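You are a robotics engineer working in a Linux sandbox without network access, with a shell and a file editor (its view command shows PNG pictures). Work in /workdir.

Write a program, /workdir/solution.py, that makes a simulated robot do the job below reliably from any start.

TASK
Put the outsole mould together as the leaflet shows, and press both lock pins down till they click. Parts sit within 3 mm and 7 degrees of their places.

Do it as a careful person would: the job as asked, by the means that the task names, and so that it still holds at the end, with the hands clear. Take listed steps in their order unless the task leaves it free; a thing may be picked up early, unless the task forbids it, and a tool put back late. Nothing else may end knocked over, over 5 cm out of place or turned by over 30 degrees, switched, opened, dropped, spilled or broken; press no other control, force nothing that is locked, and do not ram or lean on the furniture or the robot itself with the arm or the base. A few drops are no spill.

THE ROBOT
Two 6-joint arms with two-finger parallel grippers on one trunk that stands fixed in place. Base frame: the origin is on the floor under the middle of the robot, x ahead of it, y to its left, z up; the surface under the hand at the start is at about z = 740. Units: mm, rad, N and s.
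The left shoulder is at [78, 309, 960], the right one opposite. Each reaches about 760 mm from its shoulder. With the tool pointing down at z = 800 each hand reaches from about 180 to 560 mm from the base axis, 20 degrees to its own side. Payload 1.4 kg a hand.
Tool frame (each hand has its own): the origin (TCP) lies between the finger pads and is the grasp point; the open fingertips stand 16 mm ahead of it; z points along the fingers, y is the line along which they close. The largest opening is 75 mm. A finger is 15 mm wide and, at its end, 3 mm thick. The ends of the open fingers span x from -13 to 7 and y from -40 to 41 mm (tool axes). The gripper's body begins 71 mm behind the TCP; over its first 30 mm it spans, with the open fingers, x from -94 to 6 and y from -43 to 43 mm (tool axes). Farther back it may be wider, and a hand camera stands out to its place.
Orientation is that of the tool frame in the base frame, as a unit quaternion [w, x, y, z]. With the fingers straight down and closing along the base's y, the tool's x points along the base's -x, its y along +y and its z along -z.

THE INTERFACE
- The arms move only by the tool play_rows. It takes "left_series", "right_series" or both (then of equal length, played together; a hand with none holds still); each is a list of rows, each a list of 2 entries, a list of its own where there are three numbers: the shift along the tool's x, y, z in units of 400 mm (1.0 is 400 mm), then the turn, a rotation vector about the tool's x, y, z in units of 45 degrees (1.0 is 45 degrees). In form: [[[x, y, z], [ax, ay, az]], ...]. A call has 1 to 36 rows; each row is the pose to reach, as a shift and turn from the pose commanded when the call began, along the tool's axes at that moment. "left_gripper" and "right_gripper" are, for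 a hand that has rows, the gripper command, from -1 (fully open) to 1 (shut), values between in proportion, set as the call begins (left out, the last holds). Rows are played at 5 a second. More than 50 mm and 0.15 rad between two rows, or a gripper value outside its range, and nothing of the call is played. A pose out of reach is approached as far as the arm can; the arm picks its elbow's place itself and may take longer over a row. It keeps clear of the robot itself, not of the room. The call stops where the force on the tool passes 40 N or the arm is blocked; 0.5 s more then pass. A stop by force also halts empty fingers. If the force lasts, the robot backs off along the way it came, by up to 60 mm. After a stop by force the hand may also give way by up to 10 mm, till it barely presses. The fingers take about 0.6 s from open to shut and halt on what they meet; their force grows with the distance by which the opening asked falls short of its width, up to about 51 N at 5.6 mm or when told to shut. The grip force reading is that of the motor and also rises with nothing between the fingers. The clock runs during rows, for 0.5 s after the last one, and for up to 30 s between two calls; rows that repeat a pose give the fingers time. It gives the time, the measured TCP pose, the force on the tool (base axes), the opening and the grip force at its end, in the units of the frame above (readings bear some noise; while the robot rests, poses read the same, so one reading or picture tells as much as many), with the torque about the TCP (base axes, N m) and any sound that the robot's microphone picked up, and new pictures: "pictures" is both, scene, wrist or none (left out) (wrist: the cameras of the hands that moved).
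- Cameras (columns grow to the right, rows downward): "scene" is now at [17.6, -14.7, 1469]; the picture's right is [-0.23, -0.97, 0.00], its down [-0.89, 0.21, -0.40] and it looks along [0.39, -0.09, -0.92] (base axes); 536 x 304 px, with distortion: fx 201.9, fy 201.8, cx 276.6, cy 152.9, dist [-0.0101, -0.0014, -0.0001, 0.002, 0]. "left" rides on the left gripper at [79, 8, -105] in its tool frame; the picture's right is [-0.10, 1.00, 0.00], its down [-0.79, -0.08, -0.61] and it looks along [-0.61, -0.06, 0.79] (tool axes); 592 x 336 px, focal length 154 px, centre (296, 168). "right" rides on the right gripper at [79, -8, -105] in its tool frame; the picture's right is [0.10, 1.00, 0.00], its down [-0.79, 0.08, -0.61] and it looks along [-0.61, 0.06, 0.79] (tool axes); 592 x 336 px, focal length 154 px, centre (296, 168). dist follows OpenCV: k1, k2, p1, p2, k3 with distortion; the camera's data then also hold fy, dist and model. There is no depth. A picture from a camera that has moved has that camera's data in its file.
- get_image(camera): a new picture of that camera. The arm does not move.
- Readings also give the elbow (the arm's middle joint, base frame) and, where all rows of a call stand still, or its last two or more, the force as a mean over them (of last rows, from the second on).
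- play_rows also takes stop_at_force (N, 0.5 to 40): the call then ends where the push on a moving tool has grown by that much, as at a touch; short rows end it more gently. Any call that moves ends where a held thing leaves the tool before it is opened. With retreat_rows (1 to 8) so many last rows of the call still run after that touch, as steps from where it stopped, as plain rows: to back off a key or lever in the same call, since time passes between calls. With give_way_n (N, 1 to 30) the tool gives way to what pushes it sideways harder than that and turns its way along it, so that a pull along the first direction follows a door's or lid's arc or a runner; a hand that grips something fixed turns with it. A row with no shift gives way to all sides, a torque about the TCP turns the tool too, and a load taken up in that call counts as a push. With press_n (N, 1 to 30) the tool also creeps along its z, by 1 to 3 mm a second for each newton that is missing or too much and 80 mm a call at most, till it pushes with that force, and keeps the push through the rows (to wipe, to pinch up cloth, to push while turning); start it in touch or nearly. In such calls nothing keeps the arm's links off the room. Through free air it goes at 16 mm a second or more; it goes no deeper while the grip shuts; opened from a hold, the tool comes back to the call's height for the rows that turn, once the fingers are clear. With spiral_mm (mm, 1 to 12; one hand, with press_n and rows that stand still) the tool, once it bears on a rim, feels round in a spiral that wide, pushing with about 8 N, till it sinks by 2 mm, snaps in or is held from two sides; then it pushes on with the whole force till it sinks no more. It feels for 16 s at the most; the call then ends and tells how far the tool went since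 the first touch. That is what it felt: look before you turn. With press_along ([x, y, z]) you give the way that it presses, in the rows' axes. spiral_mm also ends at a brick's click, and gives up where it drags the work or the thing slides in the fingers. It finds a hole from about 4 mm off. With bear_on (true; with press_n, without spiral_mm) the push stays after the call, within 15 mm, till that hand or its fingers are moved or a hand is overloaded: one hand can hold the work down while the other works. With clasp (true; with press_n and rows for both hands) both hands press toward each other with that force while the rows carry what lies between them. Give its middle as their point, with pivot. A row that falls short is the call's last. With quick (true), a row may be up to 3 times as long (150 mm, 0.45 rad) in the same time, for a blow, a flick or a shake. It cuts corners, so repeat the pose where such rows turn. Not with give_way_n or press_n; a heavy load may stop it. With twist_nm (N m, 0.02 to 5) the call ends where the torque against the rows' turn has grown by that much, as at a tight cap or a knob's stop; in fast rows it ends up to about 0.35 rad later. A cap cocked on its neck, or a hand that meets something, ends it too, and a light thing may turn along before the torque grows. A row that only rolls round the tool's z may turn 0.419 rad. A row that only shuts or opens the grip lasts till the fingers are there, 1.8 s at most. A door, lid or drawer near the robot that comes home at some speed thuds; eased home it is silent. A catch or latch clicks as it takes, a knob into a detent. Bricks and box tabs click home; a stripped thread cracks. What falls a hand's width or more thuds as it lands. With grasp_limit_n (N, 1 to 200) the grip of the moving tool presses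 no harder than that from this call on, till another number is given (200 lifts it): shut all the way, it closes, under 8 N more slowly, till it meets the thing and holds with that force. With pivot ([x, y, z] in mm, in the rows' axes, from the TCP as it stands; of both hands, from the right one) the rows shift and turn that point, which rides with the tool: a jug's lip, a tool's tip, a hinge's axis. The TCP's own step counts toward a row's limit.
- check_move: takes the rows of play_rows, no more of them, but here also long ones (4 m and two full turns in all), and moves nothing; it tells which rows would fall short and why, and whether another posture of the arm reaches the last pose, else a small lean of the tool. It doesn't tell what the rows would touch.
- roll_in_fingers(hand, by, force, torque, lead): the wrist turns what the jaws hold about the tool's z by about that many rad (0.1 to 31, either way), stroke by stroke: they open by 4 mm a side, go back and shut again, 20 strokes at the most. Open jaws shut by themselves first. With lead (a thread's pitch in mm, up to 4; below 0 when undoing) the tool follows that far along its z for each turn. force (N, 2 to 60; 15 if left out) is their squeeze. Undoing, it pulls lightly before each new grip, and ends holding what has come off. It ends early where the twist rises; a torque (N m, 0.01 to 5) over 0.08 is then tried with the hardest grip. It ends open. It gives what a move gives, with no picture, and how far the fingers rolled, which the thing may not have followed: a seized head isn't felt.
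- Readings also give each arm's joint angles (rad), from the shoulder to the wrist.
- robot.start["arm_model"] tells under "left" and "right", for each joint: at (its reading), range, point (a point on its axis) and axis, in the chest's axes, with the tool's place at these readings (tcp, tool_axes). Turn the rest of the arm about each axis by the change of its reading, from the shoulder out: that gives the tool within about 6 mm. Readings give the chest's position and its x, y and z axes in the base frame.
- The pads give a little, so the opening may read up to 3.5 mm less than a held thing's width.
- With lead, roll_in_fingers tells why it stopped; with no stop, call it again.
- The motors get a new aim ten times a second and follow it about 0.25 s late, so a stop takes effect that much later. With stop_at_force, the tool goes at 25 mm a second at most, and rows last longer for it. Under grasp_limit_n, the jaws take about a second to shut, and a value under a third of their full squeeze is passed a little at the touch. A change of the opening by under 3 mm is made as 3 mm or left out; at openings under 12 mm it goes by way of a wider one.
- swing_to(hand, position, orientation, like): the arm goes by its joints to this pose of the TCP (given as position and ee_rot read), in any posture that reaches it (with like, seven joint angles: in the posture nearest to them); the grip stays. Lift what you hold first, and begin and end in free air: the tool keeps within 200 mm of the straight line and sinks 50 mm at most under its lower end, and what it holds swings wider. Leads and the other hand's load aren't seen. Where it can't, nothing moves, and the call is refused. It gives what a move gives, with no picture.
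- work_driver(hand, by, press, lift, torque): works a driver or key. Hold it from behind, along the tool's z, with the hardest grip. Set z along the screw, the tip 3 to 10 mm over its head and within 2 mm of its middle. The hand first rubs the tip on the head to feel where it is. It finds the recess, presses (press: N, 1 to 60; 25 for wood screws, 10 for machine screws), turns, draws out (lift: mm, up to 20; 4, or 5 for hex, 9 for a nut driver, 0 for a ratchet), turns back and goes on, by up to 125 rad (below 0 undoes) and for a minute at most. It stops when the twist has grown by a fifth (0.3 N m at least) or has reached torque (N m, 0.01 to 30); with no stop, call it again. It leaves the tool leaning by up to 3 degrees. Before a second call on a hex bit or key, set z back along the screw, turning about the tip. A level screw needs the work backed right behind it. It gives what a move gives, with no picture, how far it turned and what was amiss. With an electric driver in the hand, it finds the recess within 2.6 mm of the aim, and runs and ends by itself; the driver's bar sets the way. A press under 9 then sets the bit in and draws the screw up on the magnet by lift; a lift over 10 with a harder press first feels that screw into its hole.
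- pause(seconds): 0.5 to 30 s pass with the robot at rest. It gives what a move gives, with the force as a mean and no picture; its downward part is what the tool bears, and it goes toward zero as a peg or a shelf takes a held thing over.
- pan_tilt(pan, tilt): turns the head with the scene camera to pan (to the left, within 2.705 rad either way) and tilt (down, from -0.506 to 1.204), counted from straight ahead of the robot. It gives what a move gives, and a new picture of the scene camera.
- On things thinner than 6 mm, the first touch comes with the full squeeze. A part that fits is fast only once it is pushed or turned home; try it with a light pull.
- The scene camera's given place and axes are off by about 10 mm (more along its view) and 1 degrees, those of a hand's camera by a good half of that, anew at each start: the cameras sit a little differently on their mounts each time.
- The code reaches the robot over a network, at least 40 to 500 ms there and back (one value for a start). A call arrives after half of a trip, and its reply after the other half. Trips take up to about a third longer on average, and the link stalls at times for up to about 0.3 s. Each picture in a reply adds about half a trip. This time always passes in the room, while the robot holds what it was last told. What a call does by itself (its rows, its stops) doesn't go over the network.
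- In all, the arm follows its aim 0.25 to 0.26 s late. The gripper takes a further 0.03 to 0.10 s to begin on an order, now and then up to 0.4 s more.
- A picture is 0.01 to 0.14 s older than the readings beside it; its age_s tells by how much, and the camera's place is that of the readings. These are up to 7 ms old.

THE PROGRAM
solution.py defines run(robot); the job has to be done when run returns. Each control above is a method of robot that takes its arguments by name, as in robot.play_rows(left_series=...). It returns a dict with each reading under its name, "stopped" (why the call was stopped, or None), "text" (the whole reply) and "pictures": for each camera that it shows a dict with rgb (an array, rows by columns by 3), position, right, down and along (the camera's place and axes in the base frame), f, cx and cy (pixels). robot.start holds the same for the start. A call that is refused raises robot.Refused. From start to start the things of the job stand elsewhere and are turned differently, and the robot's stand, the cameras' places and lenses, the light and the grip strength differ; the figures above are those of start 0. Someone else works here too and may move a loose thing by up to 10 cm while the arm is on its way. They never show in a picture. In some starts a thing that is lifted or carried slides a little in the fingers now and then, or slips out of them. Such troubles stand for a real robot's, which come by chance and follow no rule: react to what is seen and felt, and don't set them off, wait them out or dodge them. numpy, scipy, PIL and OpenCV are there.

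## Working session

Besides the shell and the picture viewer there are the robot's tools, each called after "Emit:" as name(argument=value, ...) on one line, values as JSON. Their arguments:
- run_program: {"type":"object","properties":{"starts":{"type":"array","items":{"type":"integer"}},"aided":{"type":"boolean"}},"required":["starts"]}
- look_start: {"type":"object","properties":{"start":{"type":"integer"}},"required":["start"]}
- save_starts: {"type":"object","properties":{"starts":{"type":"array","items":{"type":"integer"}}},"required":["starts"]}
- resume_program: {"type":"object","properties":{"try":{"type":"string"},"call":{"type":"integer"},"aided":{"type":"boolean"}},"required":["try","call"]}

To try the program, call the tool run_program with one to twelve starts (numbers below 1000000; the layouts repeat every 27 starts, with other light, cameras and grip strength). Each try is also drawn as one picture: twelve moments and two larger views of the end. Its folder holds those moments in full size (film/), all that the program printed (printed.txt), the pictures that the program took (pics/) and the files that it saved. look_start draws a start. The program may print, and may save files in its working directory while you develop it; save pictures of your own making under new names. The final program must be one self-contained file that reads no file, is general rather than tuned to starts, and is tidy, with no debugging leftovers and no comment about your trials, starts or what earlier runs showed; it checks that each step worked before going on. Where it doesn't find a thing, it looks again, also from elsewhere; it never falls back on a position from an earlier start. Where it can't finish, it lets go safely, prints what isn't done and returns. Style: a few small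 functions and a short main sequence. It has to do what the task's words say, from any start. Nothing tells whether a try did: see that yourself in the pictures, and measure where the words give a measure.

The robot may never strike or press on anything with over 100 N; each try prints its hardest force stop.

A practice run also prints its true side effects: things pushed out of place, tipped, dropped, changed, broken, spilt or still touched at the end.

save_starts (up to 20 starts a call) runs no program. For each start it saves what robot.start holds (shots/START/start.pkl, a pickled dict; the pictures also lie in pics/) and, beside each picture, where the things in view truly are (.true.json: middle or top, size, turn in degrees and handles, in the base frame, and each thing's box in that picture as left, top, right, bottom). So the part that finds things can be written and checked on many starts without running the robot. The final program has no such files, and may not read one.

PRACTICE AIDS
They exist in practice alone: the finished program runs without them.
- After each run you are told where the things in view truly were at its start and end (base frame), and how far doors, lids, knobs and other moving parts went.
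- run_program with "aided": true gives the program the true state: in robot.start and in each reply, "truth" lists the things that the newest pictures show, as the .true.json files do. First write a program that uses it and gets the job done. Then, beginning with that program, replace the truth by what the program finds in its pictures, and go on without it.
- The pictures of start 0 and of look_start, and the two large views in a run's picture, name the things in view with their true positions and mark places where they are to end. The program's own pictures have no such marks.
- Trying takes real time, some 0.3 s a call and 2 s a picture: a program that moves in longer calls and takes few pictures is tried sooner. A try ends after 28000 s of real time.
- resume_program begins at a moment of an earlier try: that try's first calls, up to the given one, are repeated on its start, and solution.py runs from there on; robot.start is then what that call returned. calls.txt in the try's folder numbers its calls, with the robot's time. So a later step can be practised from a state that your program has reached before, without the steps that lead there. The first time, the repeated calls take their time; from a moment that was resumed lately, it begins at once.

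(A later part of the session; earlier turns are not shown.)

```bash
cd /workdir && cat src/30_vision.py src/40_filter.py
```

```text
# ---------------------------------------------------------------- pictures

FINGER_RIDGE = np.array([(6.9, 3.05, 14), (7, 7.4, -11), (7.3, 23.7, -50)])
FINGER_BACK = np.array([(-12.8, 0.92, 13), (-42.6, 0.92, -34)])
FINGER_END = np.array([(6.9, 0.9, 16.1), (6.9, 1.8, 16.1)])
FINGER_OUTLINE = np.array([*FINGER_END, *FINGER_RIDGE, (9, 24, -72), (-55, 0, -56), *FINGER_BACK[::-1]])
BODY_FRONT = np.array([(7, -52, -56), (7, 52, -56), (25, 62, -95), (25, -62, -95)])
BODY = np.array(list(itertools.product((-94, 25), (-52, 52), (-62, -160))))
GREYS = ('pale', 'paper', 'steel')


def finger_points(points, width, side):
    return (np.asarray(points, float) + (0, width / 2, 0)) * (1, side, 1)


def ramp(values, low, high):
    return np.clip((values - low) / (high - low), 0, 1).astype(np.float32)


def sampled(image, pixels):
    pixels = np.float32(pixels)
    return cv2.remap(image, pixels[..., 0], pixels[..., 1], cv2.INTER_CUBIC, borderMode=cv2.BORDER_REPLICATE)


def hidden(points, eye, things):
    """Which of the points one of the things hides from the eye."""
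    covered, rays = np.zeros(len(points), bool), unit(points - eye)
    for thing in things:
        back = inverse(thing.where())
        near = norm(np.cross(rays, moved(thing.where(), thing.middle) - eye), axis=1) < norm(thing.extent)
        for prism in thing.prisms if near.any() else ():
            covered[near] |= prism.hides(moved(back, points[near]), moved(back, eye))
    return covered


class View:
    """A picture from a hand's camera, with its colours judged against the table's."""

    def __init__(self, arm, picture):
        self.arm, self.focal = arm, picture['f']
        self.centre = np.array([picture['cx'], picture['cy']]) - 0.5
        self.rgb = cv2.GaussianBlur(np.float32(picture['rgb']), (0, 0), 0.6)
        self.size = np.array(self.rgb.shape[1::-1])
        self.place()
        logs = np.log(self.rgb + 6)
        colour = np.dstack([logs[..., 0] - logs[..., 1], logs[..., 1] - logs[..., 2], logs[..., 1]])
        warm, yellow, light = np.moveaxis(colour - self.table_colour(colour), -1, 0)
        lit = ramp(light, -2.0, -1.4)
        self.tones = {
            'green': ramp(-warm, 0.15, 0.45),
            'pale': ramp(-yellow - warm, 0.08, 0.25) * ramp(warm, -0.4, -0.25) * lit,
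            'paper': ramp(-yellow - warm, 0.04, 0.12) * ramp(light, -0.5, -0.25),
            'steel': ramp(-yellow - warm, 0, 0.2) * ramp(warm, -0.4, -0.25),
            'yellow': ramp(yellow, 0.15, 0.5) * ramp(yellow - warm, 0, 0.25),
            'brown': ramp(warm + yellow, 0.08, 0.24) * ramp(warm, 0.03, 0.1) * ramp(yellow - warm, -0.6, -0.3) * lit,
            'copper': ramp(warm, 0.25, 0.45),
            'red': ramp(warm - yellow, 0.4, 0.9),
            'dark': 1 - ramp(light, -1.3, -0.6)}

    def place(self):
        """Takes over the filter's present idea of the camera's pose."""
        self.tool, self.mount = self.arm.tool(), self.arm.mount()
        self.camera = self.tool @ self.mount
        mask = np.zeros(self.size[::-1], np.uint8)
        for arm in (self.arm, self.arm.other):
            fingers = [finger_points(FINGER_OUTLINE, arm.width, side) for side in (-1, 1)]
            for part in fingers + [BODY_FRONT if arm is self.arm else BODY]:
                corners = moved(arm.tool(), part)
                if arm is self.arm:
                    cv2.fillPoly(mask, [np.int32(np.round(self.pixels(corners)))], 1)
                elif moved(inverse(self.camera), corners)[:, 2].min() > 20:
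                    cv2.fillPoly(mask, [cv2.convexHull(np.int32(np.round(self.pixels(corners))))], 1)
        self.open = cv2.dilate(mask, np.ones((5, 5), np.uint8)) == 0

    def table_colour(self, colour):
        """The commonest colour where the table should be; its hue is kept from picture to picture."""
        rows, columns = np.mgrid[4:self.size[1]:6, 4:self.size[0]:6]
        spots = self.on_level(np.dstack([columns, rows]), 0)
        seen = colour[rows, columns][self.open[rows, columns] & (np.abs(spots[..., 0] + 80) < 450)
                                     & (np.abs(spots[..., 1] + 40) < 190)]
        hue = self.arm.table_hue
        if hue is None:
            hue = np.median(seen[seen[:, 2] > np.percentile(seen[:, 2], 40), :2], 0)
        alike = seen[norm(seen[:, :2] - hue, axis=1) < 0.08]
        if len(alike) > 150:
            self.arm.table_hue = np.median(alike[:, :2], 0)
            self.arm.table_light = np.percentile(alike[:, 2], 65)
        return np.float32([*self.arm.table_hue, self.arm.table_light])

    def pixels(self, points):
        local = moved(inverse(self.camera), points)
        return local[..., :2] / np.maximum(local[..., 2:], 1) * self.focal + self.centre

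    def on_level(self, pixels, height):
        """Where the rays through the pixels meet the level plane at this height."""
        rays = np.concatenate([(pixels - self.centre) / self.focal, np.ones_like(pixels[..., :1])], -1)
        rays = rays @ self.camera[:3, :3].T
        return self.camera[:3, 3] + rays * (height - self.camera[2, 3]) / np.minimum(rays[..., 2:], -0.01)

    def inside(self, pixels):
        return ((pixels > 3) & (pixels < self.size - 4)).all(-1)

    def shows(self, points):
        """Which points lie in the picture and are not behind the gripper."""
        pixels = self.pixels(points)
        shown = self.inside(pixels)
        shown[shown] = self.open[tuple(np.int32(np.round(pixels[shown])).T[::-1])]
        return shown

    def edge_offsets(self, pixels, normals, tone, spread):
        """How far along each normal the likeliest edge lies, and how clear it is (0 to 1).

        tone is the colour expected on the inner side, or None for an edge of any colours.
        """
        reach = min(2.5 * spread.max() + 1, 16)
        steps = np.arange(-reach - 2, reach + 2.01, 0.5)
        lines = pixels[:, None] + normals[:, None] * steps[:, None]
        colours = sampled(self.rgb, lines)
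        rise = norm(colours[:, 2:] - colours[:, :-2], axis=2)
        level = (norm(colours[:, :-6], axis=2) + norm(colours[:, 6:], axis=2)) / 2 + 30
        before, here, after = rise[:, 1:-3], rise[:, 2:-2], rise[:, 3:-1]
        clear = ramp(here / level, 0.02, 0.16 if tone in ('', 'pale', 'paper', 'dark') else 0.07) * (here >= before) * (here > after)
        if tone not in ('', 'steel'):
            tones = sampled(self.tones[tone], lines)
            clear = clear * ramp(tones[:, :-6] - tones[:, 6:], -0.05 if tone in GREYS else 0.05, 0.3)
        steps = steps[3:-3]
        best = (clear * np.sqrt(here) * np.exp(-0.5 * (steps / spread[:, None]) ** 2)).argmax(1)
        before, here, after, clear = (a[np.arange(len(best)), best] for a in (before, here, after, clear))
        fine = 0.25 * (before - after) / np.minimum(before - 2 * here + after, -1e-6)
        return steps[best] + np.clip(fine, -0.5, 0.5), clear * (np.abs(steps[best]) < 2.5 * spread + 1)

    def plan_view(self, tone, middle, radius, height, step, known):
        """A tone on a level square seen from above: 1 where it is, -1 where not, 0 where unseen or known."""
        marks = 2 * self.tones[tone] - 1
        for thing in known:
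            corners = moved(thing.where(), thing.corners)
            corners = corners[moved(inverse(self.camera), corners)[:, 2] > 15]
            if len(corners) and (tone in GREYS or thing.prisms[0].tone not in GREYS):
                hull = cv2.convexHull(np.int32(np.round(self.pixels(corners))))
                cv2.fillPoly(marks, [hull], 0)
                cv2.polylines(marks, [hull], True, 0, 4)
        offsets = np.arange(-round(radius / step), round(radius / step) + 1) * step
        points = np.stack(np.broadcast_arrays(middle[0] + offsets, middle[1] + offsets[:, None], height), -1)
        plan = sampled(marks, self.pixels(points)) * self.shows(points)
        if radius < 150:
            plan[plan < 0] *= ~hidden(points[plan < 0], self.camera[:3, 3], known)
        return plan

    def shadow(self, points, height):
        """Where the points appear in a plan view at this height."""
        eye = self.camera[:3, 3]
        return (eye + (points - eye) * (height - eye[2]) / np.minimum(points[:, 2:] - eye[2], -5))[:, :2]

    def stencil(self, prisms, where, spot, radius, step):
        """Weights that add up to 1 over a plan view about the spot in which just these prisms stand out."""
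        side = 2 * round(radius / step) + 1
        mask = np.zeros((side, side), np.uint8)

        def cells(loop, z):
            flat = self.shadow(moved(where, np.c_[loop, np.full(len(loop), z)]), spot[2])
            return np.int32(np.round(((flat - spot[:2]) / step + side // 2) * 16))

        for prism in prisms:
            loops = [cells(prism.outline, prism.top)]
            if prism.shows == 'silhouette':
                loops = [cv2.convexHull(np.vstack(loops + [cells(prism.outline, prism.bottom)]))]
            elif prism.bottom == 0:
                loops += [cells(hole, prism.top) for hole in prism.holes]
            cv2.fillPoly(mask, loops, 1, shift=4)
        brush = cv2.getStructuringElement(cv2.MORPH_ELLIPSE, (7, 7))
        outer, inner = cv2.dilate(mask, brush) - mask, mask - cv2.erode(mask, brush, iterations=2)
        return np.float32(inner / max(inner.sum(), 1) - outer / max(outer.sum(), 1)) / 2

    def search(self, name, guess, spot, radius, turns, known=(), more_views=()):
        """The best match for each turn of a guess about a spot, shifted within a radius; best first."""
        prisms = [prism for prism in SHAPES[name] if prism.tone]
        corners = moved(guess, corner_points(prisms))
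        spot = np.array([*spot[:2], moved(guess, UP * prisms[0].top)[2]])
        margin = norm(self.shadow(corners, spot[2]) - spot[:2], axis=1).max() * 1.1 + 12
        step = 2.0 if margin > 120 else 1.0
        margin = round(min(margin, 250) / step) * step
        tones = {prism.tone: [like for like in prisms if like.tone == prism.tone] for prism in prisms}
        plans = [np.mean([view.plan_view(tone, spot, radius + margin, spot[2], step, known)
                          for view in (self, *more_views)], 0) for tone in tones]
        found = []
        for turn in turns:
            where = pose(spot, rot_z(turn)) @ pose(-spot) @ guess
            scores = sum(share * cv2.matchTemplate(plan, self.stencil(alike, where, spot, margin, step), cv2.TM_CCORR)
                         for share, alike, plan in zip((1,) if len(tones) == 1 else (0.7, 0.3), tones.values(), plans))
            _, score, _, cell = cv2.minMaxLoc(scores)
            found.append((score, pose([*(np.array(cell) - len(scores) // 2) * step, 0]) @ where))
        return sorted(found, key=lambda match: -match[0])

    def blobs(self, tone, known):
        """Area and middle of the patches of a tone on the table that the known things do not explain."""
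        plan = np.uint8(self.plan_view(tone, (0, 0), 500, 8, 2, known) > 0.1)
        _, _, stats, middles = cv2.connectedComponentsWithStats(plan)
        return [(4 * area, middle) for area, middle in zip(stats[1:, 4], 2 * middles[1:] - 500)
                if area > 10 and abs(middle[1]) < 275]


# ---------------------------------------------------------------- what is where

ARM_ERRORS = {
    'stand': np.array([100, 100, 2.5, 0.4 * DEG, 0.4 * DEG, 1 * DEG]),
    'offset': np.array([1.5, 2, 2, 2.5, 2.5, 2.5]) * DEG,
    'sag': np.array([0, 0.08, 0.15, 0.4, 0.4, 0.4]) * DEG,
    'play': np.array([0.05, 0.03, 0.03, 0.05, 0.05, 0.05]) * DEG,
    'lash': np.array([0, 0, 0, 0.08, 0.08, 0.08]) * DEG,
    'wobble': np.array([0.1, 0.08, 0.08, 0.15, 0.15, 0.15]) * DEG,
    'mount': np.array([6, 6, 8, 0.5 * DEG, 0.5 * DEG, 0.5 * DEG])}
USUAL_ERRORS = {
    'sag': np.array([0, 0.02, 0.04, 0.35, 0.45, 0.3]) * DEG,
    'play': np.array([-0.15, -0.02, 0, -0.03, -0.04, -0.03]) * DEG,
    'lash': np.array([0, 0, 0, 0.09, 0.08, 0.08]) * DEG}
# How far the outline of a thing may be shifted and swollen in one picture (pixels), and its size be off (mm²).
OUTLINE_ERRORS = np.array([0.16, 0.16, 1.4, 70])
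TABLE_HEIGHT = 740
ALUMINIUM = 2.65e-5  # N per mm³


def matched(misfits, clear):
    """How well each edge of a thing was found; its outline as a whole may have swollen or shrunk a little."""
    swelling = np.clip(misfits @ clear / (clear.sum() + 4), -0.8, 0.8)
    return clear * (np.abs(misfits - swelling) < 1)


class ArmModel:
    """Where an arm's tool and camera truly are, given its joint readings."""

    def __init__(self, name, reading):
        self.name, self.side = name, 1 if name == 'left' else -1
        self.shoulder = pose((60, 300 * self.side, 960))
        self.stand = pose((0, -520, -TABLE_HEIGHT), rot_z(90 * DEG)) @ self.shoulder
        self.errors = {key: np.zeros(6) + USUAL_ERRORS.get(key, 0) for key in ARM_ERRORS}
        self.table_hue = self.table_light = self.angles = self.load = self.other = None
        self.direction, self.travel = np.zeros(6), np.zeros(6)
        self.read(reading)

    def read(self, reading):
        j, mirror = reading[self.name + '_joint angles'], -self.side
        angles = np.array([mirror * j[0], j[1], j[3] - 90 * DEG, j[4], mirror * (90 * DEG - j[5]), mirror * j[6]])
        if self.angles is not None:
            self.direction = np.clip(self.direction + (angles - self.angles) / (0.2 * DEG), -1, 1)
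            self.travel += np.abs(angles - self.angles)
        self.angles, self.width = angles, reading[self.name + '_width']

    def causes(self, angles):
        """What each kind of joint error is proportional to."""
        load = gravity_torques(angles)
        return {'offset': 1, 'sag': load, 'play': self.direction, 'lash': np.tanh(load / 0.08), 'wobble': 1}

    def bias(self, angles):
        return sum(self.errors[key] * cause for key, cause in self.causes(angles).items())

    def root(self):
        return nudged(self.stand, self.errors['stand'])

    def tool(self, angles=None):
        angles = self.angles if angles is None else angles
        return self.root() @ chain(angles + self.bias(angles))[0]

    def mount(self):
        along, right = np.array([-0.609, -0.06 * self.side, 0.791]), np.array([-0.098 * self.side, 0.995, 0])
        axes = Rotation.from_matrix(np.c_[right, np.cross(along, right), along]).as_matrix()
        return nudged(pose((79.3, 7.8 * self.side, -105.4), axes), self.errors['mount'])


class Thing:
    """A part on the table or in the mould; while it is held, its pose is counted from the tool."""

    def __init__(self, name, where):
        self.name, self.prisms, self.pose, self.holder = name, SHAPES[name], where, None
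        self.corners = corner_points(self.prisms)
        self.middle = (self.corners.max(0) + self.corners.min(0)) / 2
        self.extent = self.corners.max(0) - self.middle
        self.weight = ALUMINIUM * sum(prism.volume for prism in self.prisms)

    def where(self):
        return self.holder.tool() @ self.pose if self.holder else self.pose

    def top(self):
        return moved(self.where(), UP * self.prisms[0].top)


class World:
    """A Kalman filter over the arms' errors and the things' poses, fed with edges in pictures."""

    def __init__(self, arms):
        self.arms, self.things, self.slots, self.covariance = arms, [], {}, np.zeros((0, 0))
        for arm, other in zip(arms, arms[::-1]):
            arm.other = other
            for key, spread in ARM_ERRORS.items():
                self.doubt((arm, key), spread)
        self.base = self.add('base', pose(), np.zeros(6))

    def doubt(self, key, spread, afresh=False):
        """Adds uncertainty to an entry of the filter, or starts the entry afresh."""
        if key not in self.slots:
            self.slots[key] = slice(len(self.covariance), len(self.covariance) + len(spread))
            self.covariance = np.pad(self.covariance, (0, len(spread)))
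        slot = self.slots[key]
        if afresh:
            self.covariance[slot, :] = self.covariance[:, slot] = 0
        self.covariance[slot, slot] += np.diag(np.square(spread)) if np.ndim(spread) == 1 else spread @ spread.T

    def add(self, name, where, spread):
        self.things.append(Thing(name, where))
        self.doubt(self.things[-1], spread)
        return self.things[-1]

    def remove(self, thing):
        gone = self.slots.pop(thing)
        self.things.remove(thing)
        self.covariance = np.delete(np.delete(self.covariance, gone, 0), gone, 1)
        self.slots = {key: slice(6 * k, 6 * k + 6) for k, key in enumerate(self.slots)}

    def shift(self, change):
        for key, slot in self.slots.items():
            if isinstance(key, Thing):
                key.pose = nudged(key.pose, change[slot]) if change[slot].any() else key.pose
            else:
                key[0].errors[key[1]] += change[slot]

    def age(self, arm):
        """Lets the arm's wobble drift by as much as its joints have moved."""
        kept = np.exp(-0.06 - arm.travel.sum() / 2 - arm.travel / (0.05, 0.4, 0.4, 0.4, 0.2, 0.2))
        slot = self.slots[arm, 'wobble']
        self.covariance[slot, :] *= kept[:, None]
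        self.covariance[:, slot] *= kept
        arm.errors['wobble'] *= kept
        self.doubt((arm, 'wobble'), ARM_ERRORS['wobble'] * np.sqrt(1 - kept ** 2))
        arm.travel = np.zeros(6)

    def tool_rates(self, arm):
        """The tool's twist for each entry of the filter."""
        rates, root = np.zeros((6, len(self.covariance))), arm.root()
        joints = np.kron(np.eye(2), root[:3, :3]) @ jacobian(arm.angles + arm.bias(arm.angles))
        for key, cause in arm.causes(arm.angles).items():
            rates[:, self.slots[arm, key]] = joints * cause
        rates[:, self.slots[arm, 'stand']] = carried_twist(root, arm.tool())
        return rates

    def hand_over(self, thing, arm):
        """Counts a thing's pose from this arm's tool from now on, or from the mould if arm is None."""
        tool, where, slot = (arm or thing.holder).tool(), thing.where(), self.slots[thing]
        rates = carried_twist(tool, where) @ self.tool_rates(arm or thing.holder)
        turn, change = np.kron(np.eye(2), tool[:3, :3]), np.eye(len(self.covariance))
        change[slot] = turn.T @ (change[slot] - rates) if arm else turn @ change[slot] + rates
        self.covariance = change @ self.covariance @ change.T
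        (arm or thing.holder).load = thing if arm else None
        thing.holder, thing.pose = arm, inverse(tool) @ where if arm else where

    def visible_edges(self, view, thing):
        """Rows of point, direction and outer side for the thing's edges in view, and their tones.

        A plate's outline against another plate is left out, and at the pocket's rim its top edge stands in for it.
        """
        where, eye = thing.where(), view.camera[:3, 3]
        rows, tones = [], []
        for prism in thing.prisms:
            if prism.tone:
                edges = prism.edges(moved(inverse(where), eye))
                rows.append(edges[:, :9])
                tones += ['' if hole else prism.tone for hole in edges[:, 9]]
        rows, tones = np.vstack(rows).reshape(-1, 3, 3) @ where[:3, :3].T, np.array(tones, str)
        rows[:, 0] += where[:3, 3]
        seen = np.ones(len(rows), bool)
        if thing.name in PLATE_X:
            sunk = self.base.prisms[0].distance(rows[:, 0]) < 2.5
            rows[sunk, 0] += thing.prisms[0].top * where[:3, 2]
            tones[sunk] = ''
            plates = [other for other in self.things if other is not thing and other.name in PLATE_X]
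            seen = sunk | ~hidden(3 * rows[:, 0] - 2 * eye, eye, plates)
        seen &= view.shows(rows[:, 0])
        seen[seen] = ~hidden(rows[seen, 0], eye, self.things)
        return rows[seen], tones[seen]

    @staticmethod
    def finger_edges(view):
        rows = []
        for side in (-1, 1):
            for line, outward in ((FINGER_RIDGE, (0.3, side, 0.5)), (FINGER_BACK, (-1, -side, 0.5)),
                                  (FINGER_END, (1, 0, 1))):
                line = finger_points(line, view.arm.width, side)
                for a, b in zip(line, line[1:]):
                    count = int(norm(b - a) / 6) + 3
                    rows += [(a + (b - a) * (k + 0.5) / count, unit(b - a), outward) for k in range(count)]
        rows = np.array(rows) @ view.tool[:3, :3].T
        rows[:, 0] += view.tool[:3, 3]
        return rows, np.full(len(rows), 'dark')

    def edge_rates(self, view, thing, rows):
        """Each edge's pixel, and how far it moves for each outline error and each entry of the filter."""
        points, along, outward = rows.transpose(1, 0, 2)
        arm, axes, rays = view.arm, view.camera[:3, :3], points - view.camera[:3, 3]
        planes = np.cross(along, rays)
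        planes *= np.sign((planes * outward).sum(1))[:, None] / norm(planes @ axes[:, :2], axis=1)[:, None]
        pixels, normals = view.pixels(points), planes @ axes[:, :2]
        gain = planes * view.focal / (rays @ axes[:, 2:])

        def about(frame, axes=np.eye(4)):
            return np.hstack([gain, np.cross(points - frame[:3, 3], gain)]) @ np.kron(np.eye(2), axes[:3, :3])

        holder = thing.holder if thing else arm
        rates = np.zeros((len(points), len(self.covariance)))
        if holder is not arm:
            rates -= about(view.tool) @ self.tool_rates(arm)
            if holder:
                rates += about(holder.tool()) @ self.tool_rates(holder)
        if thing:
            rates[:, self.slots[thing]] += about(thing.where(), holder.tool() if holder else np.eye(4))
        rates[:, self.slots[arm, 'mount']] -= about(view.camera, view.tool)
        farther = (moved(thing.where(), thing.middle) - view.camera[:3, 3]) / thing.extent.max() ** 2 if thing else 0 * UP
        return pixels, np.c_[normals, np.ones(len(points)), gain @ farther], rates

    def measure(self, view, thing, covariance, narrowing):
        """Looks for a thing's edges near their expected places; None stands for the fingers."""
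        rows, tones = self.visible_edges(view, thing) if thing else self.finger_edges(view)
        pixels, normals, rates = self.edge_rates(view, thing, rows)
        spread = np.clip(np.sqrt(np.abs((rates @ covariance * rates).sum(1))) * narrowing, 0.9, 6)
        offsets, clear = np.zeros((2, len(rows)))
        for tone in set(tones):
            k = tones == tone
            offsets[k], clear[k] = view.edge_offsets(pixels[k], normals[k, :2], tone, spread[k])
        return rates, normals, offsets, clear, spread

    def observe(self, view, things, hint=None, least=-1):
        """Fits the things to the picture; gives the share of each one's edges that was found (-1: unseen).

        hint is an entry of the filter and a change to it from which the fit begins. The fit is taken
        back if the share of all edges is under least, and the second result tells whether it was kept.
        """
        prior, total = self.covariance, np.zeros(len(self.covariance))
        if hint:
            total[self.slots[hint[0]]] = hint[1]
            self.shift(total)
            view.place()
        for narrowing in (1.3, 0.7, 0.35, 0.15, 0):
            measured = [self.measure(view, thing, prior, narrowing) for thing in things]
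            step = np.zeros(len(prior))
            for round_ in range(3):
                weight, pull = np.zeros_like(prior), np.zeros(len(prior))
                for rates, normals, offsets, clear, spread in measured:
                    misfit = (offsets - rates @ step) / (spread * (1.5, 0.8, 0.6)[round_])
                    shares = clear / (1 + misfit ** 2) / spread * min(2, 120 / (len(clear) + 1))
                    both = np.c_[rates, normals, offsets]
                    sums = both.T @ (both * shares[:, None])
                    own = slice(len(prior), -1)
                    sums -= sums[:, own] @ np.linalg.solve(sums[own, own] + np.diag(OUTLINE_ERRORS ** -2.0), sums[own])
                    weight += sums[:len(prior), :len(prior)]
                    pull += sums[:len(prior), -1]
                posterior = np.linalg.solve(np.eye(len(prior)) + prior @ weight, prior)
                step = posterior @ (pull + weight @ total) - total
            self.shift(step)
            total += step
            view.place()
        found = [matched(offsets - rates @ step, clear) for rates, _, offsets, clear, _ in measured]
        kept = sum(map(sum, found)) > least * sum(map(len, found))
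        if kept:
            self.covariance = (posterior + posterior.T) / 2
        else:
            self.shift(-total)
            view.place()
        return [edges.mean() if len(edges) > 8 else -1 for edges in found], kept

    def find_fingers(self, view):
        """Learns how the camera sits on its mount from where the fingers stand in the picture."""
        rows, _ = self.finger_edges(view)
        normals = self.edge_rates(view, None, rows)[1][:, :2]
        shifts = np.mgrid[-18:19:2, -18:19:2, -22:23:2].reshape(3, -1).T
        pixels = view.pixels(rows[:, 0] - (shifts @ view.tool[:3, :3].T)[:, None])
        light = np.log(view.rgb[..., 1] + 10)
        contrast = np.clip(sampled(light, pixels + 2.5 * normals) - sampled(light, pixels - 2.5 * normals), -0.5, 0.5)
        hint = (view.arm, 'mount'), np.r_[shifts[contrast.sum(1).argmax()], 0, 0, 0]
        return self.observe(view, [None], hint)[0][0]

    def find_base(self, view):
        """Ties the arm to the mould by the base in the picture; tells whether it was found."""
        found = view.search('base', pose(), (0, 0), 160, np.arange(-12, 13, 3) * DEG)[0][1]
        root = view.arm.root()
        hint = (view.arm, 'stand'), twist_between(root, inverse(found) @ root)
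        return self.observe(view, [self.base], hint, least=0.55)[0][0] >= 0.55
```

```bash
cd /workdir && cat src/60_cell.py src/70_plan.py
```

```text
# ---------------------------------------------------------------- looking and finding

LOOSE = {'green': ['heel', 'arch', 'ball', 'toe'], 'pale': ['frame', 'lid'], 'brown': ['stocked rack', 'filler'],
         'yellow': ['stamp', 'bush'], 'red': ['lock pin'], 'copper': ['vent'], 'steel': ['guide pin']}
SURVEY = [(-300, -80), (-400, -170), (-380, 100), (-200, 110), (-100, -170),
          (220, -140), (380, -50), (280, 110), (60, 90)]
ON_TABLE = np.array([3, 3, 0.2, 0.003, 0.003, 0.08])
IN_RACK = np.array([2, 2, 0.5, 0.01, 0.01, 0])
ON_A_PART = np.array([3, 3, 2.5, 0.12, 0.12, 0.08])


def looking(point, distance, yaw, pitch):
    """The tool's pose and the camera's place for a look at a point just beyond the fingers."""
    axes = hand_axes(yaw, pitch)
    eye = point - axes @ (-0.29, 0, 0.956) * distance
    return pose(eye - axes @ (79, 0, -105), axes), eye


class Cell(World):
    """The robot at the table: it travels, looks and finds the parts."""

    def __init__(self, robot):
        super().__init__([Arm(robot, 'right'), Arm(robot, 'left')])
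        self.arm, self.watchers, self.eyes, self.leads = self.arms[0], [], [], []
        self.missing = [*LOOSE['green'], *LOOSE['pale'], *LOOSE['brown'], 'stamp', 'lock pin', 'lock pin']
        self.fallen, self.suspects = set(), set()
        self.add('next workplace', pose((-645, 0, 0)), np.zeros(6))

    def named(self, name):
        return [thing for thing in self.things if thing.name == name]

    def standing(self, but=None):
        return [thing for thing in self.things if not thing.holder and thing is not but]

    def obstacles(self, arm):
        load = arm.other.load
        return self.standing() + ([Thing(load.name, load.where())] if load else [])

    def path_clearance(self, arm, path, width):
        tools = [arm.root() @ chain(angles + arm.bias(arm.angles))[0] for angles in path]
        least = min(hand_clearance(tools, {width, arm.width}, self.obstacles(arm)),
                    *(tool[2, 3] - 50 for tool in tools), *(arm.gap(angles) + 15 for angles in path))
        if arm.load:
            points = np.array([moved(tool @ arm.load.pose, arm.load.corners[::3]) for tool in tools])
            least = min(least, clearance(points, np.array(3), self.standing()))
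        return least

    def travel(self, arm, tool, width=None):
        """Takes a hand to a pose, after the other hand has made room."""
        self.park(arm.other)
        self.arm, self.watchers = arm, []
        self.route(arm, tool, width)

    def route(self, arm, tool, width=None):
        """Goes up, across and down to a pose, no higher than is needed to keep clear of everything."""
        start, routes = arm.tool(), []
        for height, pull in itertools.product((0, 20, 45, 75, 110, 150), (0, 0.3, 0.7)):
            level = max(start[2, 3], tool[2, 3]) + height
            above = [raised(end, level - end[2, 3]) for end in (start, tool)]
            first, last = (arm.nearest(end) for end in above)
            middle = (first + last) / 2
            middle[1:4] += pull * (arm.rest - middle)[1:4]
            path = [first] + arm.sweep(first, middle, 12) + arm.sweep(middle, last, 12)
            routes.append((self.path_clearance(arm, path, width or arm.width), above, first, middle, last))
            if routes[-1][0] > 22:
                break
        room, above, first, middle, last = max(routes, key=lambda route: route[0] - route[1][0][2, 3] / 50)
        if room < 0:
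            raise Trouble(f'the {arm.name} hand has no free way')
        arm.follow([*arm.line(start, above[0], 20), first, *arm.sweep(first, middle), *arm.sweep(middle, last), last,
                    last, *arm.line(above[1], tool, 12)], width)

    def park(self, arm):
        if norm(arm.angles - arm.rest) > 0.1:
            self.route(arm, arm.tool(arm.rest))

    def picture(self, arm):
        reply = arm.play([arm.aim], pictures='wrist')
        self.age(arm)
        return View(arm, reply['pictures'][arm.name])

    def look(self, arm, view=None):
        """Takes a picture and fits to it all that is known and near."""
        view = view or self.picture(arm)
        things = [thing for thing in self.things if thing.prisms[0].tone
                  and norm(thing.where()[:3, 3] - view.camera[:3, 3]) < 300 + 2 * thing.extent[0]]
        view.shares = dict.fromkeys(self.things, -1)
        if things:
            shares, kept = self.observe(view, things, least=0.62)
            if not kept:
                self.doubt((arm, 'wobble'), 3 * ARM_ERRORS['wobble'])
                shares, _ = self.observe(view, things)
            view.shares.update(zip(things, shares))
        for thing, share in view.shares.items():
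            if share > 0.5:
                self.suspects.discard(thing)
            elif 0 <= share < 0.15:
                self.suspects.add(thing)
        return view

    def look_at(self, point, distance, arms=None):
        """Looks at a point from the best place near this distance, and not from where it did lately."""
        point, options = np.array(point, float), []
        for arm in arms or self.arms:
            for turn, pitch, farther in itertools.product((0, -25, 25, -55, 55), range(-30, 51, 10), (0, 40, 100, 180)):
                tool, eye = looking(point, distance + farther, arm.bearing(point) + turn * DEG, pitch * DEG)
                again = sum(max(0.8 - norm(unit(eye - point) - unit(before - point)), 0)
                            for before, aim in self.eyes[-12:] if norm(point - aim) < 30)
                cost = farther / 50 + ((pitch + 10) / 35) ** 2 + (arm is not self.arm) + 6 * again
                options.append((cost + arm.strain(tool), arm, tool, eye))
        round_it = point + np.array([(0, 0, 0), (22, 0, -6), (-22, 0, -6), (0, 22, -6), (0, -22, -6)])
        others = [thing for thing in self.standing() if clearance(point[None] * (1, 1, 0) + 15 * UP, np.zeros(1), [thing]) > 0]
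        options = [(cost + hidden(round_it, eye, others) @ (6, 1, 1, 1, 1), arm, tool, eye)
                   for cost, arm, tool, eye in sorted(options, key=lambda option: option[0])[:120] if cost < np.inf]
        for _, arm, tool, eye in sorted(options, key=lambda option: option[0]):
            if hand_clearance([tool], {OPEN}, self.standing()) > 12:
                self.eyes.append((eye, point))
                self.travel(arm, tool, OPEN)
                return self.look(arm)
        raise Trouble('no hand can look there')

    def watch(self, arm):
        """Sends the other hand to look at this one's load from the side, until one of them travels."""
        watcher, point, options = arm.other, arm.load.where()[:3, 3], []
        if self.watchers:
            return
        for distance, turn, pitch in itertools.product(range(230, 351, 30), range(-40, 41, 10), range(20, 61, 10)):
            tool = looking(point, distance, watcher.bearing(point) + turn * DEG, pitch * DEG)[0]
            cost = watcher.strain(tool) + 12 * (tool[:3, 1] @ arm.tool()[:3, 1]) ** 2 - 6 * tool[2, 2] + distance / 15
            if cost < np.inf:
                room = min(hand_clearance([tool], {0}, self.obstacles(watcher)), watcher.gap(watcher.solve(tool)))
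                options.append((cost + max(32 - room, 0), tool))
        for _, tool in sorted(options, key=lambda option: option[0])[:3]:
            with contextlib.suppress(Trouble):
                self.route(watcher, tool, 0)
                self.watchers = [watcher]
                return
        self.park(watcher)

    def find_mould(self, arm):
        """Finds the fixed base and learns the arm's errors from a few views of it."""
        for aside in (0, 60, -60):
            self.travel(arm, pose((-40 * arm.side + aside, -100, 240), hand_axes((90 - 15 * arm.side) * DEG, 15 * DEG)))
            view = self.picture(arm)
            if self.find_fingers(view) > 0.5 and self.find_base(view):
                break
        else:
            raise Trouble(f'the {arm.name} camera does not find the base')
        views = []
        for x, y, z, yaw, pitch in ((20, -100, 190, 15, 40), (100, -70, 150, -15, 20), (110, -130, 130, 55, 25),
                                    (40, -110, 120, 0, 30)):
            tool = pose((-arm.side * x, y, z), hand_axes((90 - arm.side * yaw) * DEG, pitch * DEG))
            if arm.strain(tool) < np.inf:
                self.travel(arm, tool)
                views.append(self.picture(arm))
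                self.observe(views[-1], [self.base, None])
        return views

    def find_leaflet(self, views):
        turns = np.arange(-24, 25) * DEG
        score, foot = views[0].search('leaflet foot', pose((0, 160, 0)), (0, 160), 160, turns, [self.base], views[1:])[0]
        if score < 0.1:
            raise Trouble('the leaflet is not to be seen')
        self.add('leaflet', foot @ pose(axes=rot_x(75 * DEG)), np.zeros(6))

    def get_ready(self):
        """Finds the mould with each hand, what stands in the way, and the parts."""
        right, left = self.arms
        views = self.find_mould(right)
        self.add('robot', right.root() @ inverse(right.shoulder), np.zeros(6))
        self.find_leaflet(views + self.find_mould(left))
        self.survey(self.missing)

    def recognise(self, view, names, spot, radius):
        """The name and pose of the part that fits best near the spot, if any does."""
        fits = [(1.05, None, None)]
        for name in set(names):
            for rest in rests(name)[:1 + (name in self.fallen)]:
                turns = [0] if name in ROUND and rest[2, 2] > 0.5 else np.arange(0, 360, 5) * DEG
                matches = view.search(name, pose(spot) @ rest, spot, radius, turns, self.standing())
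                for _ in range(4):
                    if matches and matches[0][0] > 0.15:
                        score, where = matches[0]
                        thing = self.add(name, where, ON_A_PART if spot[2] else ON_TABLE)
                        fits.append((min(0.25 + score / 2, 0.65) + self.observe(view, [thing], least=2)[0][0], name, where))
                        self.remove(thing)
                        matches = [match for match in matches if norm(twist_between(where, match[1])[3:]) > 0.6]
        return max(fits, key=lambda fit: fit[0])[1:]

    def forget(self, thing):
        """Counts a part as missing, to be looked for first where it was."""
        self.note(moved(thing.where(), thing.middle)[:2], [thing.name], 300 if thing.extent[0] > 100 else 160)
        self.missing.append(thing.name)
        self.remove(thing)

    def note(self, spot, names, distance):
        self.leads.append({'spot': spot, 'names': names, 'distance': distance, 'looks': 0})

    def stock_rack(self, view, where):
        """Expects the small parts in the rack's seats; the rack counts as found only if the bush is seen there."""
        things = [self.add('rack', where, ON_TABLE)]
        self.observe(view, things)
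        for name, seats in RACK_SEATS.items():
            depth = 20 if name == 'guide pin' else 7
            things += [self.add(name, things[0].pose @ pose((x, 0, RACK_TOP - depth)), IN_RACK) for x in seats]
        if self.observe(view, self.named('bush'))[0][0] < 0.45:
            self.missing.append('stocked rack')
            for thing in things:
                self.remove(thing)

    def ground(self, view, spot):
        """The point on top of a thing, or on the table, on which a part lies that appears at this spot."""
        for height in range(LID_TOP, 0, -1):
            point = np.c_[view.shadow(np.array([(*spot, 8)]), height + 8), height]
            if clearance(point - 0.5 * UP, np.zeros(1), self.standing()) < 0:
                return point[0]
        return np.r_[spot, 0]

    def follow_blobs(self, view, aim):
        """Recognises the missing things that are near enough in this view, and notes the rest for a closer look."""
        for tone, kinds in LOOSE.items():
            blobs = view.blobs(tone, self.standing()) if set(kinds) & set(self.missing) else []
            for area, spot in sorted(blobs, key=lambda blob: -blob[0]):
                names = [name for name in kinds if (name in self.missing or tone == 'green')
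                         and 0.25 < area / cv2.contourArea(np.float32(SHAPES[name][0].outline)) < 12]
                if clearance(np.array([(*spot, 9)]), np.array(8), self.standing()) < 0:
                    names = [name for name in names if name in self.fallen]
                if not set(names) & set(self.missing):
                    continue
                large = area > 2500 and tone != 'green'
                ground = self.ground(view, spot) if set(names) & self.fallen else np.r_[spot, 0]
                spot = ground[:2]
                near = norm(ground - view.camera[:3, 3]) < (380 if large else 230) or norm(spot - aim) < 25
                name, where = self.recognise(view, names, ground, 60 if large else 16) if near else (None, None)
                if name in self.missing:
                    self.missing.remove(name)
                    if name == 'stocked rack':
                        self.stock_rack(view, where)
                    else:
                        self.observe(view, [self.add(name, where, ON_A_PART if ground[2] else ON_TABLE)])
                if (not name or name in self.missing) and all(norm(spot - lead['spot']) > 25 for lead in self.leads):
                    self.note(spot, names, 300 if large else 160)

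    def survey(self, wanted):
        """Looks over the table until none of the wanted parts is missing; tells whether that came about."""
        spots = list(SURVEY)
        while set(wanted) & set(self.missing):
            leads = [lead for lead in self.leads if lead['looks'] < 3 and set(lead['names']) & set(self.missing) & set(wanted)
                     and (lead['distance'] > 200 or self.named('rack'))
                     and all(norm(lead['spot'] - moved(thing.pose, thing.middle)[:2]) > 20 for thing in self.standing())]
            if leads:
                lead = min(leads, key=lambda lead: 1000 * lead['looks'] + norm(lead['spot'] - self.arm.tool()[:2, 3]))
                lead['looks'] += 1
                spot, distance = lead['spot'], lead['distance']
            elif spots:
                spot, distance = np.array(spots.pop(0)), 280
            else:
                break
            try:
                self.follow_blobs(self.look_at((*spot, 12), distance), spot)
            except Trouble:
                continue
        self.leads = []
        return not set(wanted) & set(self.missing)


# ---------------------------------------------------------------- choosing a grip

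FINGER_CORNERS = np.array([(7, 0, 16), (-8, 0, 16), (-12.8, 0, 13), (-42.6, 0, -34)])
HANDLES = {'heel': (0, 1), 'lid': (1,), 'lock pin': (0, 1)}
PAD = np.array([0, 0, 12])
ROD_PADS = ((1, 0, 13), (-4, 0, 12), (-1, 0, 9.5), (-7, 0, 13.5), (4, 0, 13.5))
Grips = collections.namedtuple('Grips', 'tools widths costs')
Hold = collections.namedtuple('Hold', 'cost arm grip width opening start goal seat')


def closing_lines(prism, askew):
    """Middle, heading, width and cost of the lines along which the fingers meet two opposite faces."""
    loops = [prism.outline] + [hole for hole in prism.holes if np.ptp(hole) > 30]
    starts, ends = np.vstack(loops), np.vstack([np.roll(loop, -1, 0) for loop in loops])
    moments = cv2.moments(np.float32(prism.outline))
    centre = np.array([moments['m10'], moments['m01']]) / moments['m00']
    for yaw, offset in itertools.product(np.arange(0, 180, 5) * DEG, (0, -4, 4, -10, 10, -18, 18, -26, 26)):
        ahead, across = rot_z(yaw)[:2, :2].T
        before, after = (starts - centre) @ ahead - offset, (ends - centre) @ ahead - offset
        k = (before > 0) != (after > 0)
        points = starts[k] + (ends - starts)[k] * (before[k] / (before - after)[k])[:, None]
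        slants = np.arctan((ends - starts)[k] @ across / (after - before)[k]) / DEG
        order = np.argsort(points @ across)
        for first, second in {(0, 1), (len(order) - 2, len(order) - 1), (0, len(order) - 1)} if k.any() else ():
            pair = order[[first, second]]
            middle, width = points[pair].mean(0), norm(np.diff(points[pair], axis=0))
            if np.abs(slants[pair]).max() < 16 and abs(slants[pair].mean()) < askew and width < 64:
                yield middle, yaw, width, np.square(slants[pair] / 10).sum() + norm(middle - centre) / 15


@functools.lru_cache(maxsize=None)
def grips(name):
    """All the ways to hold a part, as poses of the tool in its frame."""
    found = []
    for prism in [SHAPES[name][k] for k in HANDLES.get(name, (0,))]:
        lines = closing_lines(prism, 16 if name in PLATE_X else 3)
        lines = [((0, 0), 0, 2 * prism.outline[0, 0], 0)] if name in ROUND else lines
        overlaps = [overlap for overlap in (6.5, 8.3, 10.5, 14, 18) if overlap < prism.top - prism.bottom - 1.5][-3:]
        for (middle, yaw, width, cost), pitch in itertools.product(lines, np.arange(-45, 56, 5) * DEG):
            for turn, overlap in itertools.product((0,) if name in ROUND else (0, math.pi), overlaps):
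                axes = hand_axes(yaw + turn, pitch)
                corners = FINGER_CORNERS @ axes.T
                place = np.r_[middle - (axes @ (-1, 0, 16 - overlap / 2))[:2], prism.top - overlap - corners[:, 2].min()]
                found.append((pose(place, axes), width, cost + 15 / overlap))
        if name in ROUND:
            heights = np.arange(max((prism.bottom + prism.top) / 2, prism.top - 12), prism.bottom + 5, -12)
            for pitch, pad in itertools.product(np.arange(40, 141, 5) * DEG, ROD_PADS):
                for axes, height in itertools.product((hand_axes(0, pitch), hand_axes(0, -pitch)), heights):
                    cost = 2 + pad[2] / 5 + (SHAPES[name][0].top - height) / 30
                    found.append((pose(UP * height - axes @ pad, axes), lines[0][2], cost))
    return Grips(*(np.array(column) for column in zip(*found)))


class Site:
    """What it costs each arm to hold a thing at one place, for each grip and each stance that it allows.

    A round part allows any turn about its axis. A lying rod may also be taken askew, as the pads swivel
    it into line. Collisions are looked for only when a stance is about to be chosen.
    """

    def __init__(self, cell, thing, where, seat=None):
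        self.arms, self.grips, self.seat = cell.arms, grips(thing.name), seat
        self.obstacles, self.checked = cell.standing(but=thing) + [Thing(thing.name, where)], set()
        spins = np.arange(0, 360, 15) * DEG if thing.name in ROUND else [0]
        self.tools = np.array([where @ pose(axes=rot_z(spin)) for spin in spins]) @ self.grips.tools[:, None]
        lying = abs(where[2, 2]) < 0.3
        swivels = np.array([0, -20, 20, -40, 40] if lying and where is thing.pose else [0]) * DEG
        self.tools = np.hstack([swivelled(self.tools, swivel) for swivel in swivels])
        swivel, width = np.abs(np.repeat(swivels, len(spins))), self.grips.widths[:, None]
        self.openings = width / np.cos(swivel) + 18 * np.tan(swivel) + (6 if seat and seat.on != 'lid' else 12)
        pitch = np.arctan2(-self.tools[..., 2, 0], -self.tools[..., 2, 2]) / DEG
        tilt = np.abs(self.tools[..., 2, 1])
        usable = (tilt < (0.55 if lying else 0.15)) & (np.abs(pitch - 5) < 62) & ((swivel == 0) | (width < 12))
        if seat and seat.name == 'lock pin':
            usable &= pitch > 0
        awkward = (pitch / 30) ** 2 + (tilt / 0.2) ** 2 + 3 * (swivel > 0) + (swivel / 0.35) ** 2
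        self.costs = np.full((len(self.arms), *usable.shape), np.inf)
        for costs, arm in zip(self.costs, self.arms):
            above = raised(self.tools[usable], 10 + (seat.entry if seat else 15))
            costs[usable] = np.maximum(arm.strain(self.tools[usable]), arm.strain(above)) + awkward[usable]
        self.least = self.costs.min(2)

    def stance(self, arm, grip):
        """The thing's pose as it lies in the fingers in the best stance, and the opening that this takes."""
        best = self.costs[arm, grip].argmin()
        return self.tools[grip, best] @ inverse(self.grips.tools[grip]), self.openings[grip, best]

    def is_free(self, arm, grip):
        best = self.costs[arm, grip].argmin()
        if (grip, best) not in self.checked:
            self.checked.add((grip, best))
            tools = [raised(self.tools[grip, best], height) for height in (0, 10, 20, 35)]
            if hand_clearance(tools, {self.openings[grip, best]}, self.obstacles) < 0:
                self.costs[:, grip, best] = np.inf
                self.least[:, grip] = self.costs[:, grip].min(1)
        return self.costs[arm, grip, best] < np.inf

    def cheapest(self, onward):
        """The free arm and grip that cost least here and onward, and that cost."""
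        while True:
            costs = self.least + onward
            arm, grip = np.unravel_index(costs.argmin(), costs.shape)
            if costs[arm, grip] == np.inf or self.is_free(arm, grip):
                return arm, grip, costs[arm, grip]


def swivelled(tools, angle):
    """The tool poses turned about the upright line through their pads."""
    pads, turned = tools[..., :3, 3] + tools[..., :3, :3] @ PAD, pose(axes=rot_z(angle)) @ tools
    turned[..., :3, 3] += pads - pads @ rot_z(angle).T
    return turned


def first_hold(start, stopovers, goal):
    """The first hold on the cheapest way from start to goal by two stopovers at most, or None."""
    sites = [goal, *stopovers]
    while True:
        holding = np.array([site.least for site in sites])
        left, onward = np.r_[0, np.full(len(stopovers), np.inf)], []
        for _ in range(3 if stopovers else 1):
            onward.append(holding + start.grips.costs + left[:, None, None])
            left = np.minimum(left, (holding + onward[-1].min(0)).min((1, 2)) + 1)
        here, holds = start, []
        for costs in reversed(onward):
            arm, grip, cost = here.cheapest(costs.min(0))
            there = sites[costs[:, arm, grip].argmin()]
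            if cost == np.inf and here is start:
                return None
            if cost == np.inf or not there.is_free(arm, grip):
                break
            pick_up, opening = here.stance(arm, grip)
            holds.append(Hold(cost, start.arms[arm], start.grips.tools[grip], start.grips.widths[grip], opening,
                              pick_up, there.stance(arm, grip)[0], there.seat))
            here = there
            if here is goal:
                return holds[0]


def free_spots(cell, thing, rest):
    """Poses in which the thing could be put down on the table, resting thus and with room round it."""
    for x, y, turn in itertools.product(range(-280, 281, 70), (-220, -165, -110, -40), np.arange(0, 360, 30) * DEG):
        where = pose((x, y, 0), rot_z(turn)) @ rest
        corners = moved(where, thing.corners)
        if turn and thing.name in ROUND and rest[2, 2] > 0.5 or corners[:, 1].min() < -255:
            continue
        if clearance(corners * (1, 1, 0) + 20 * UP, np.array(19), cell.standing(thing)) > 0:
            yield where
```

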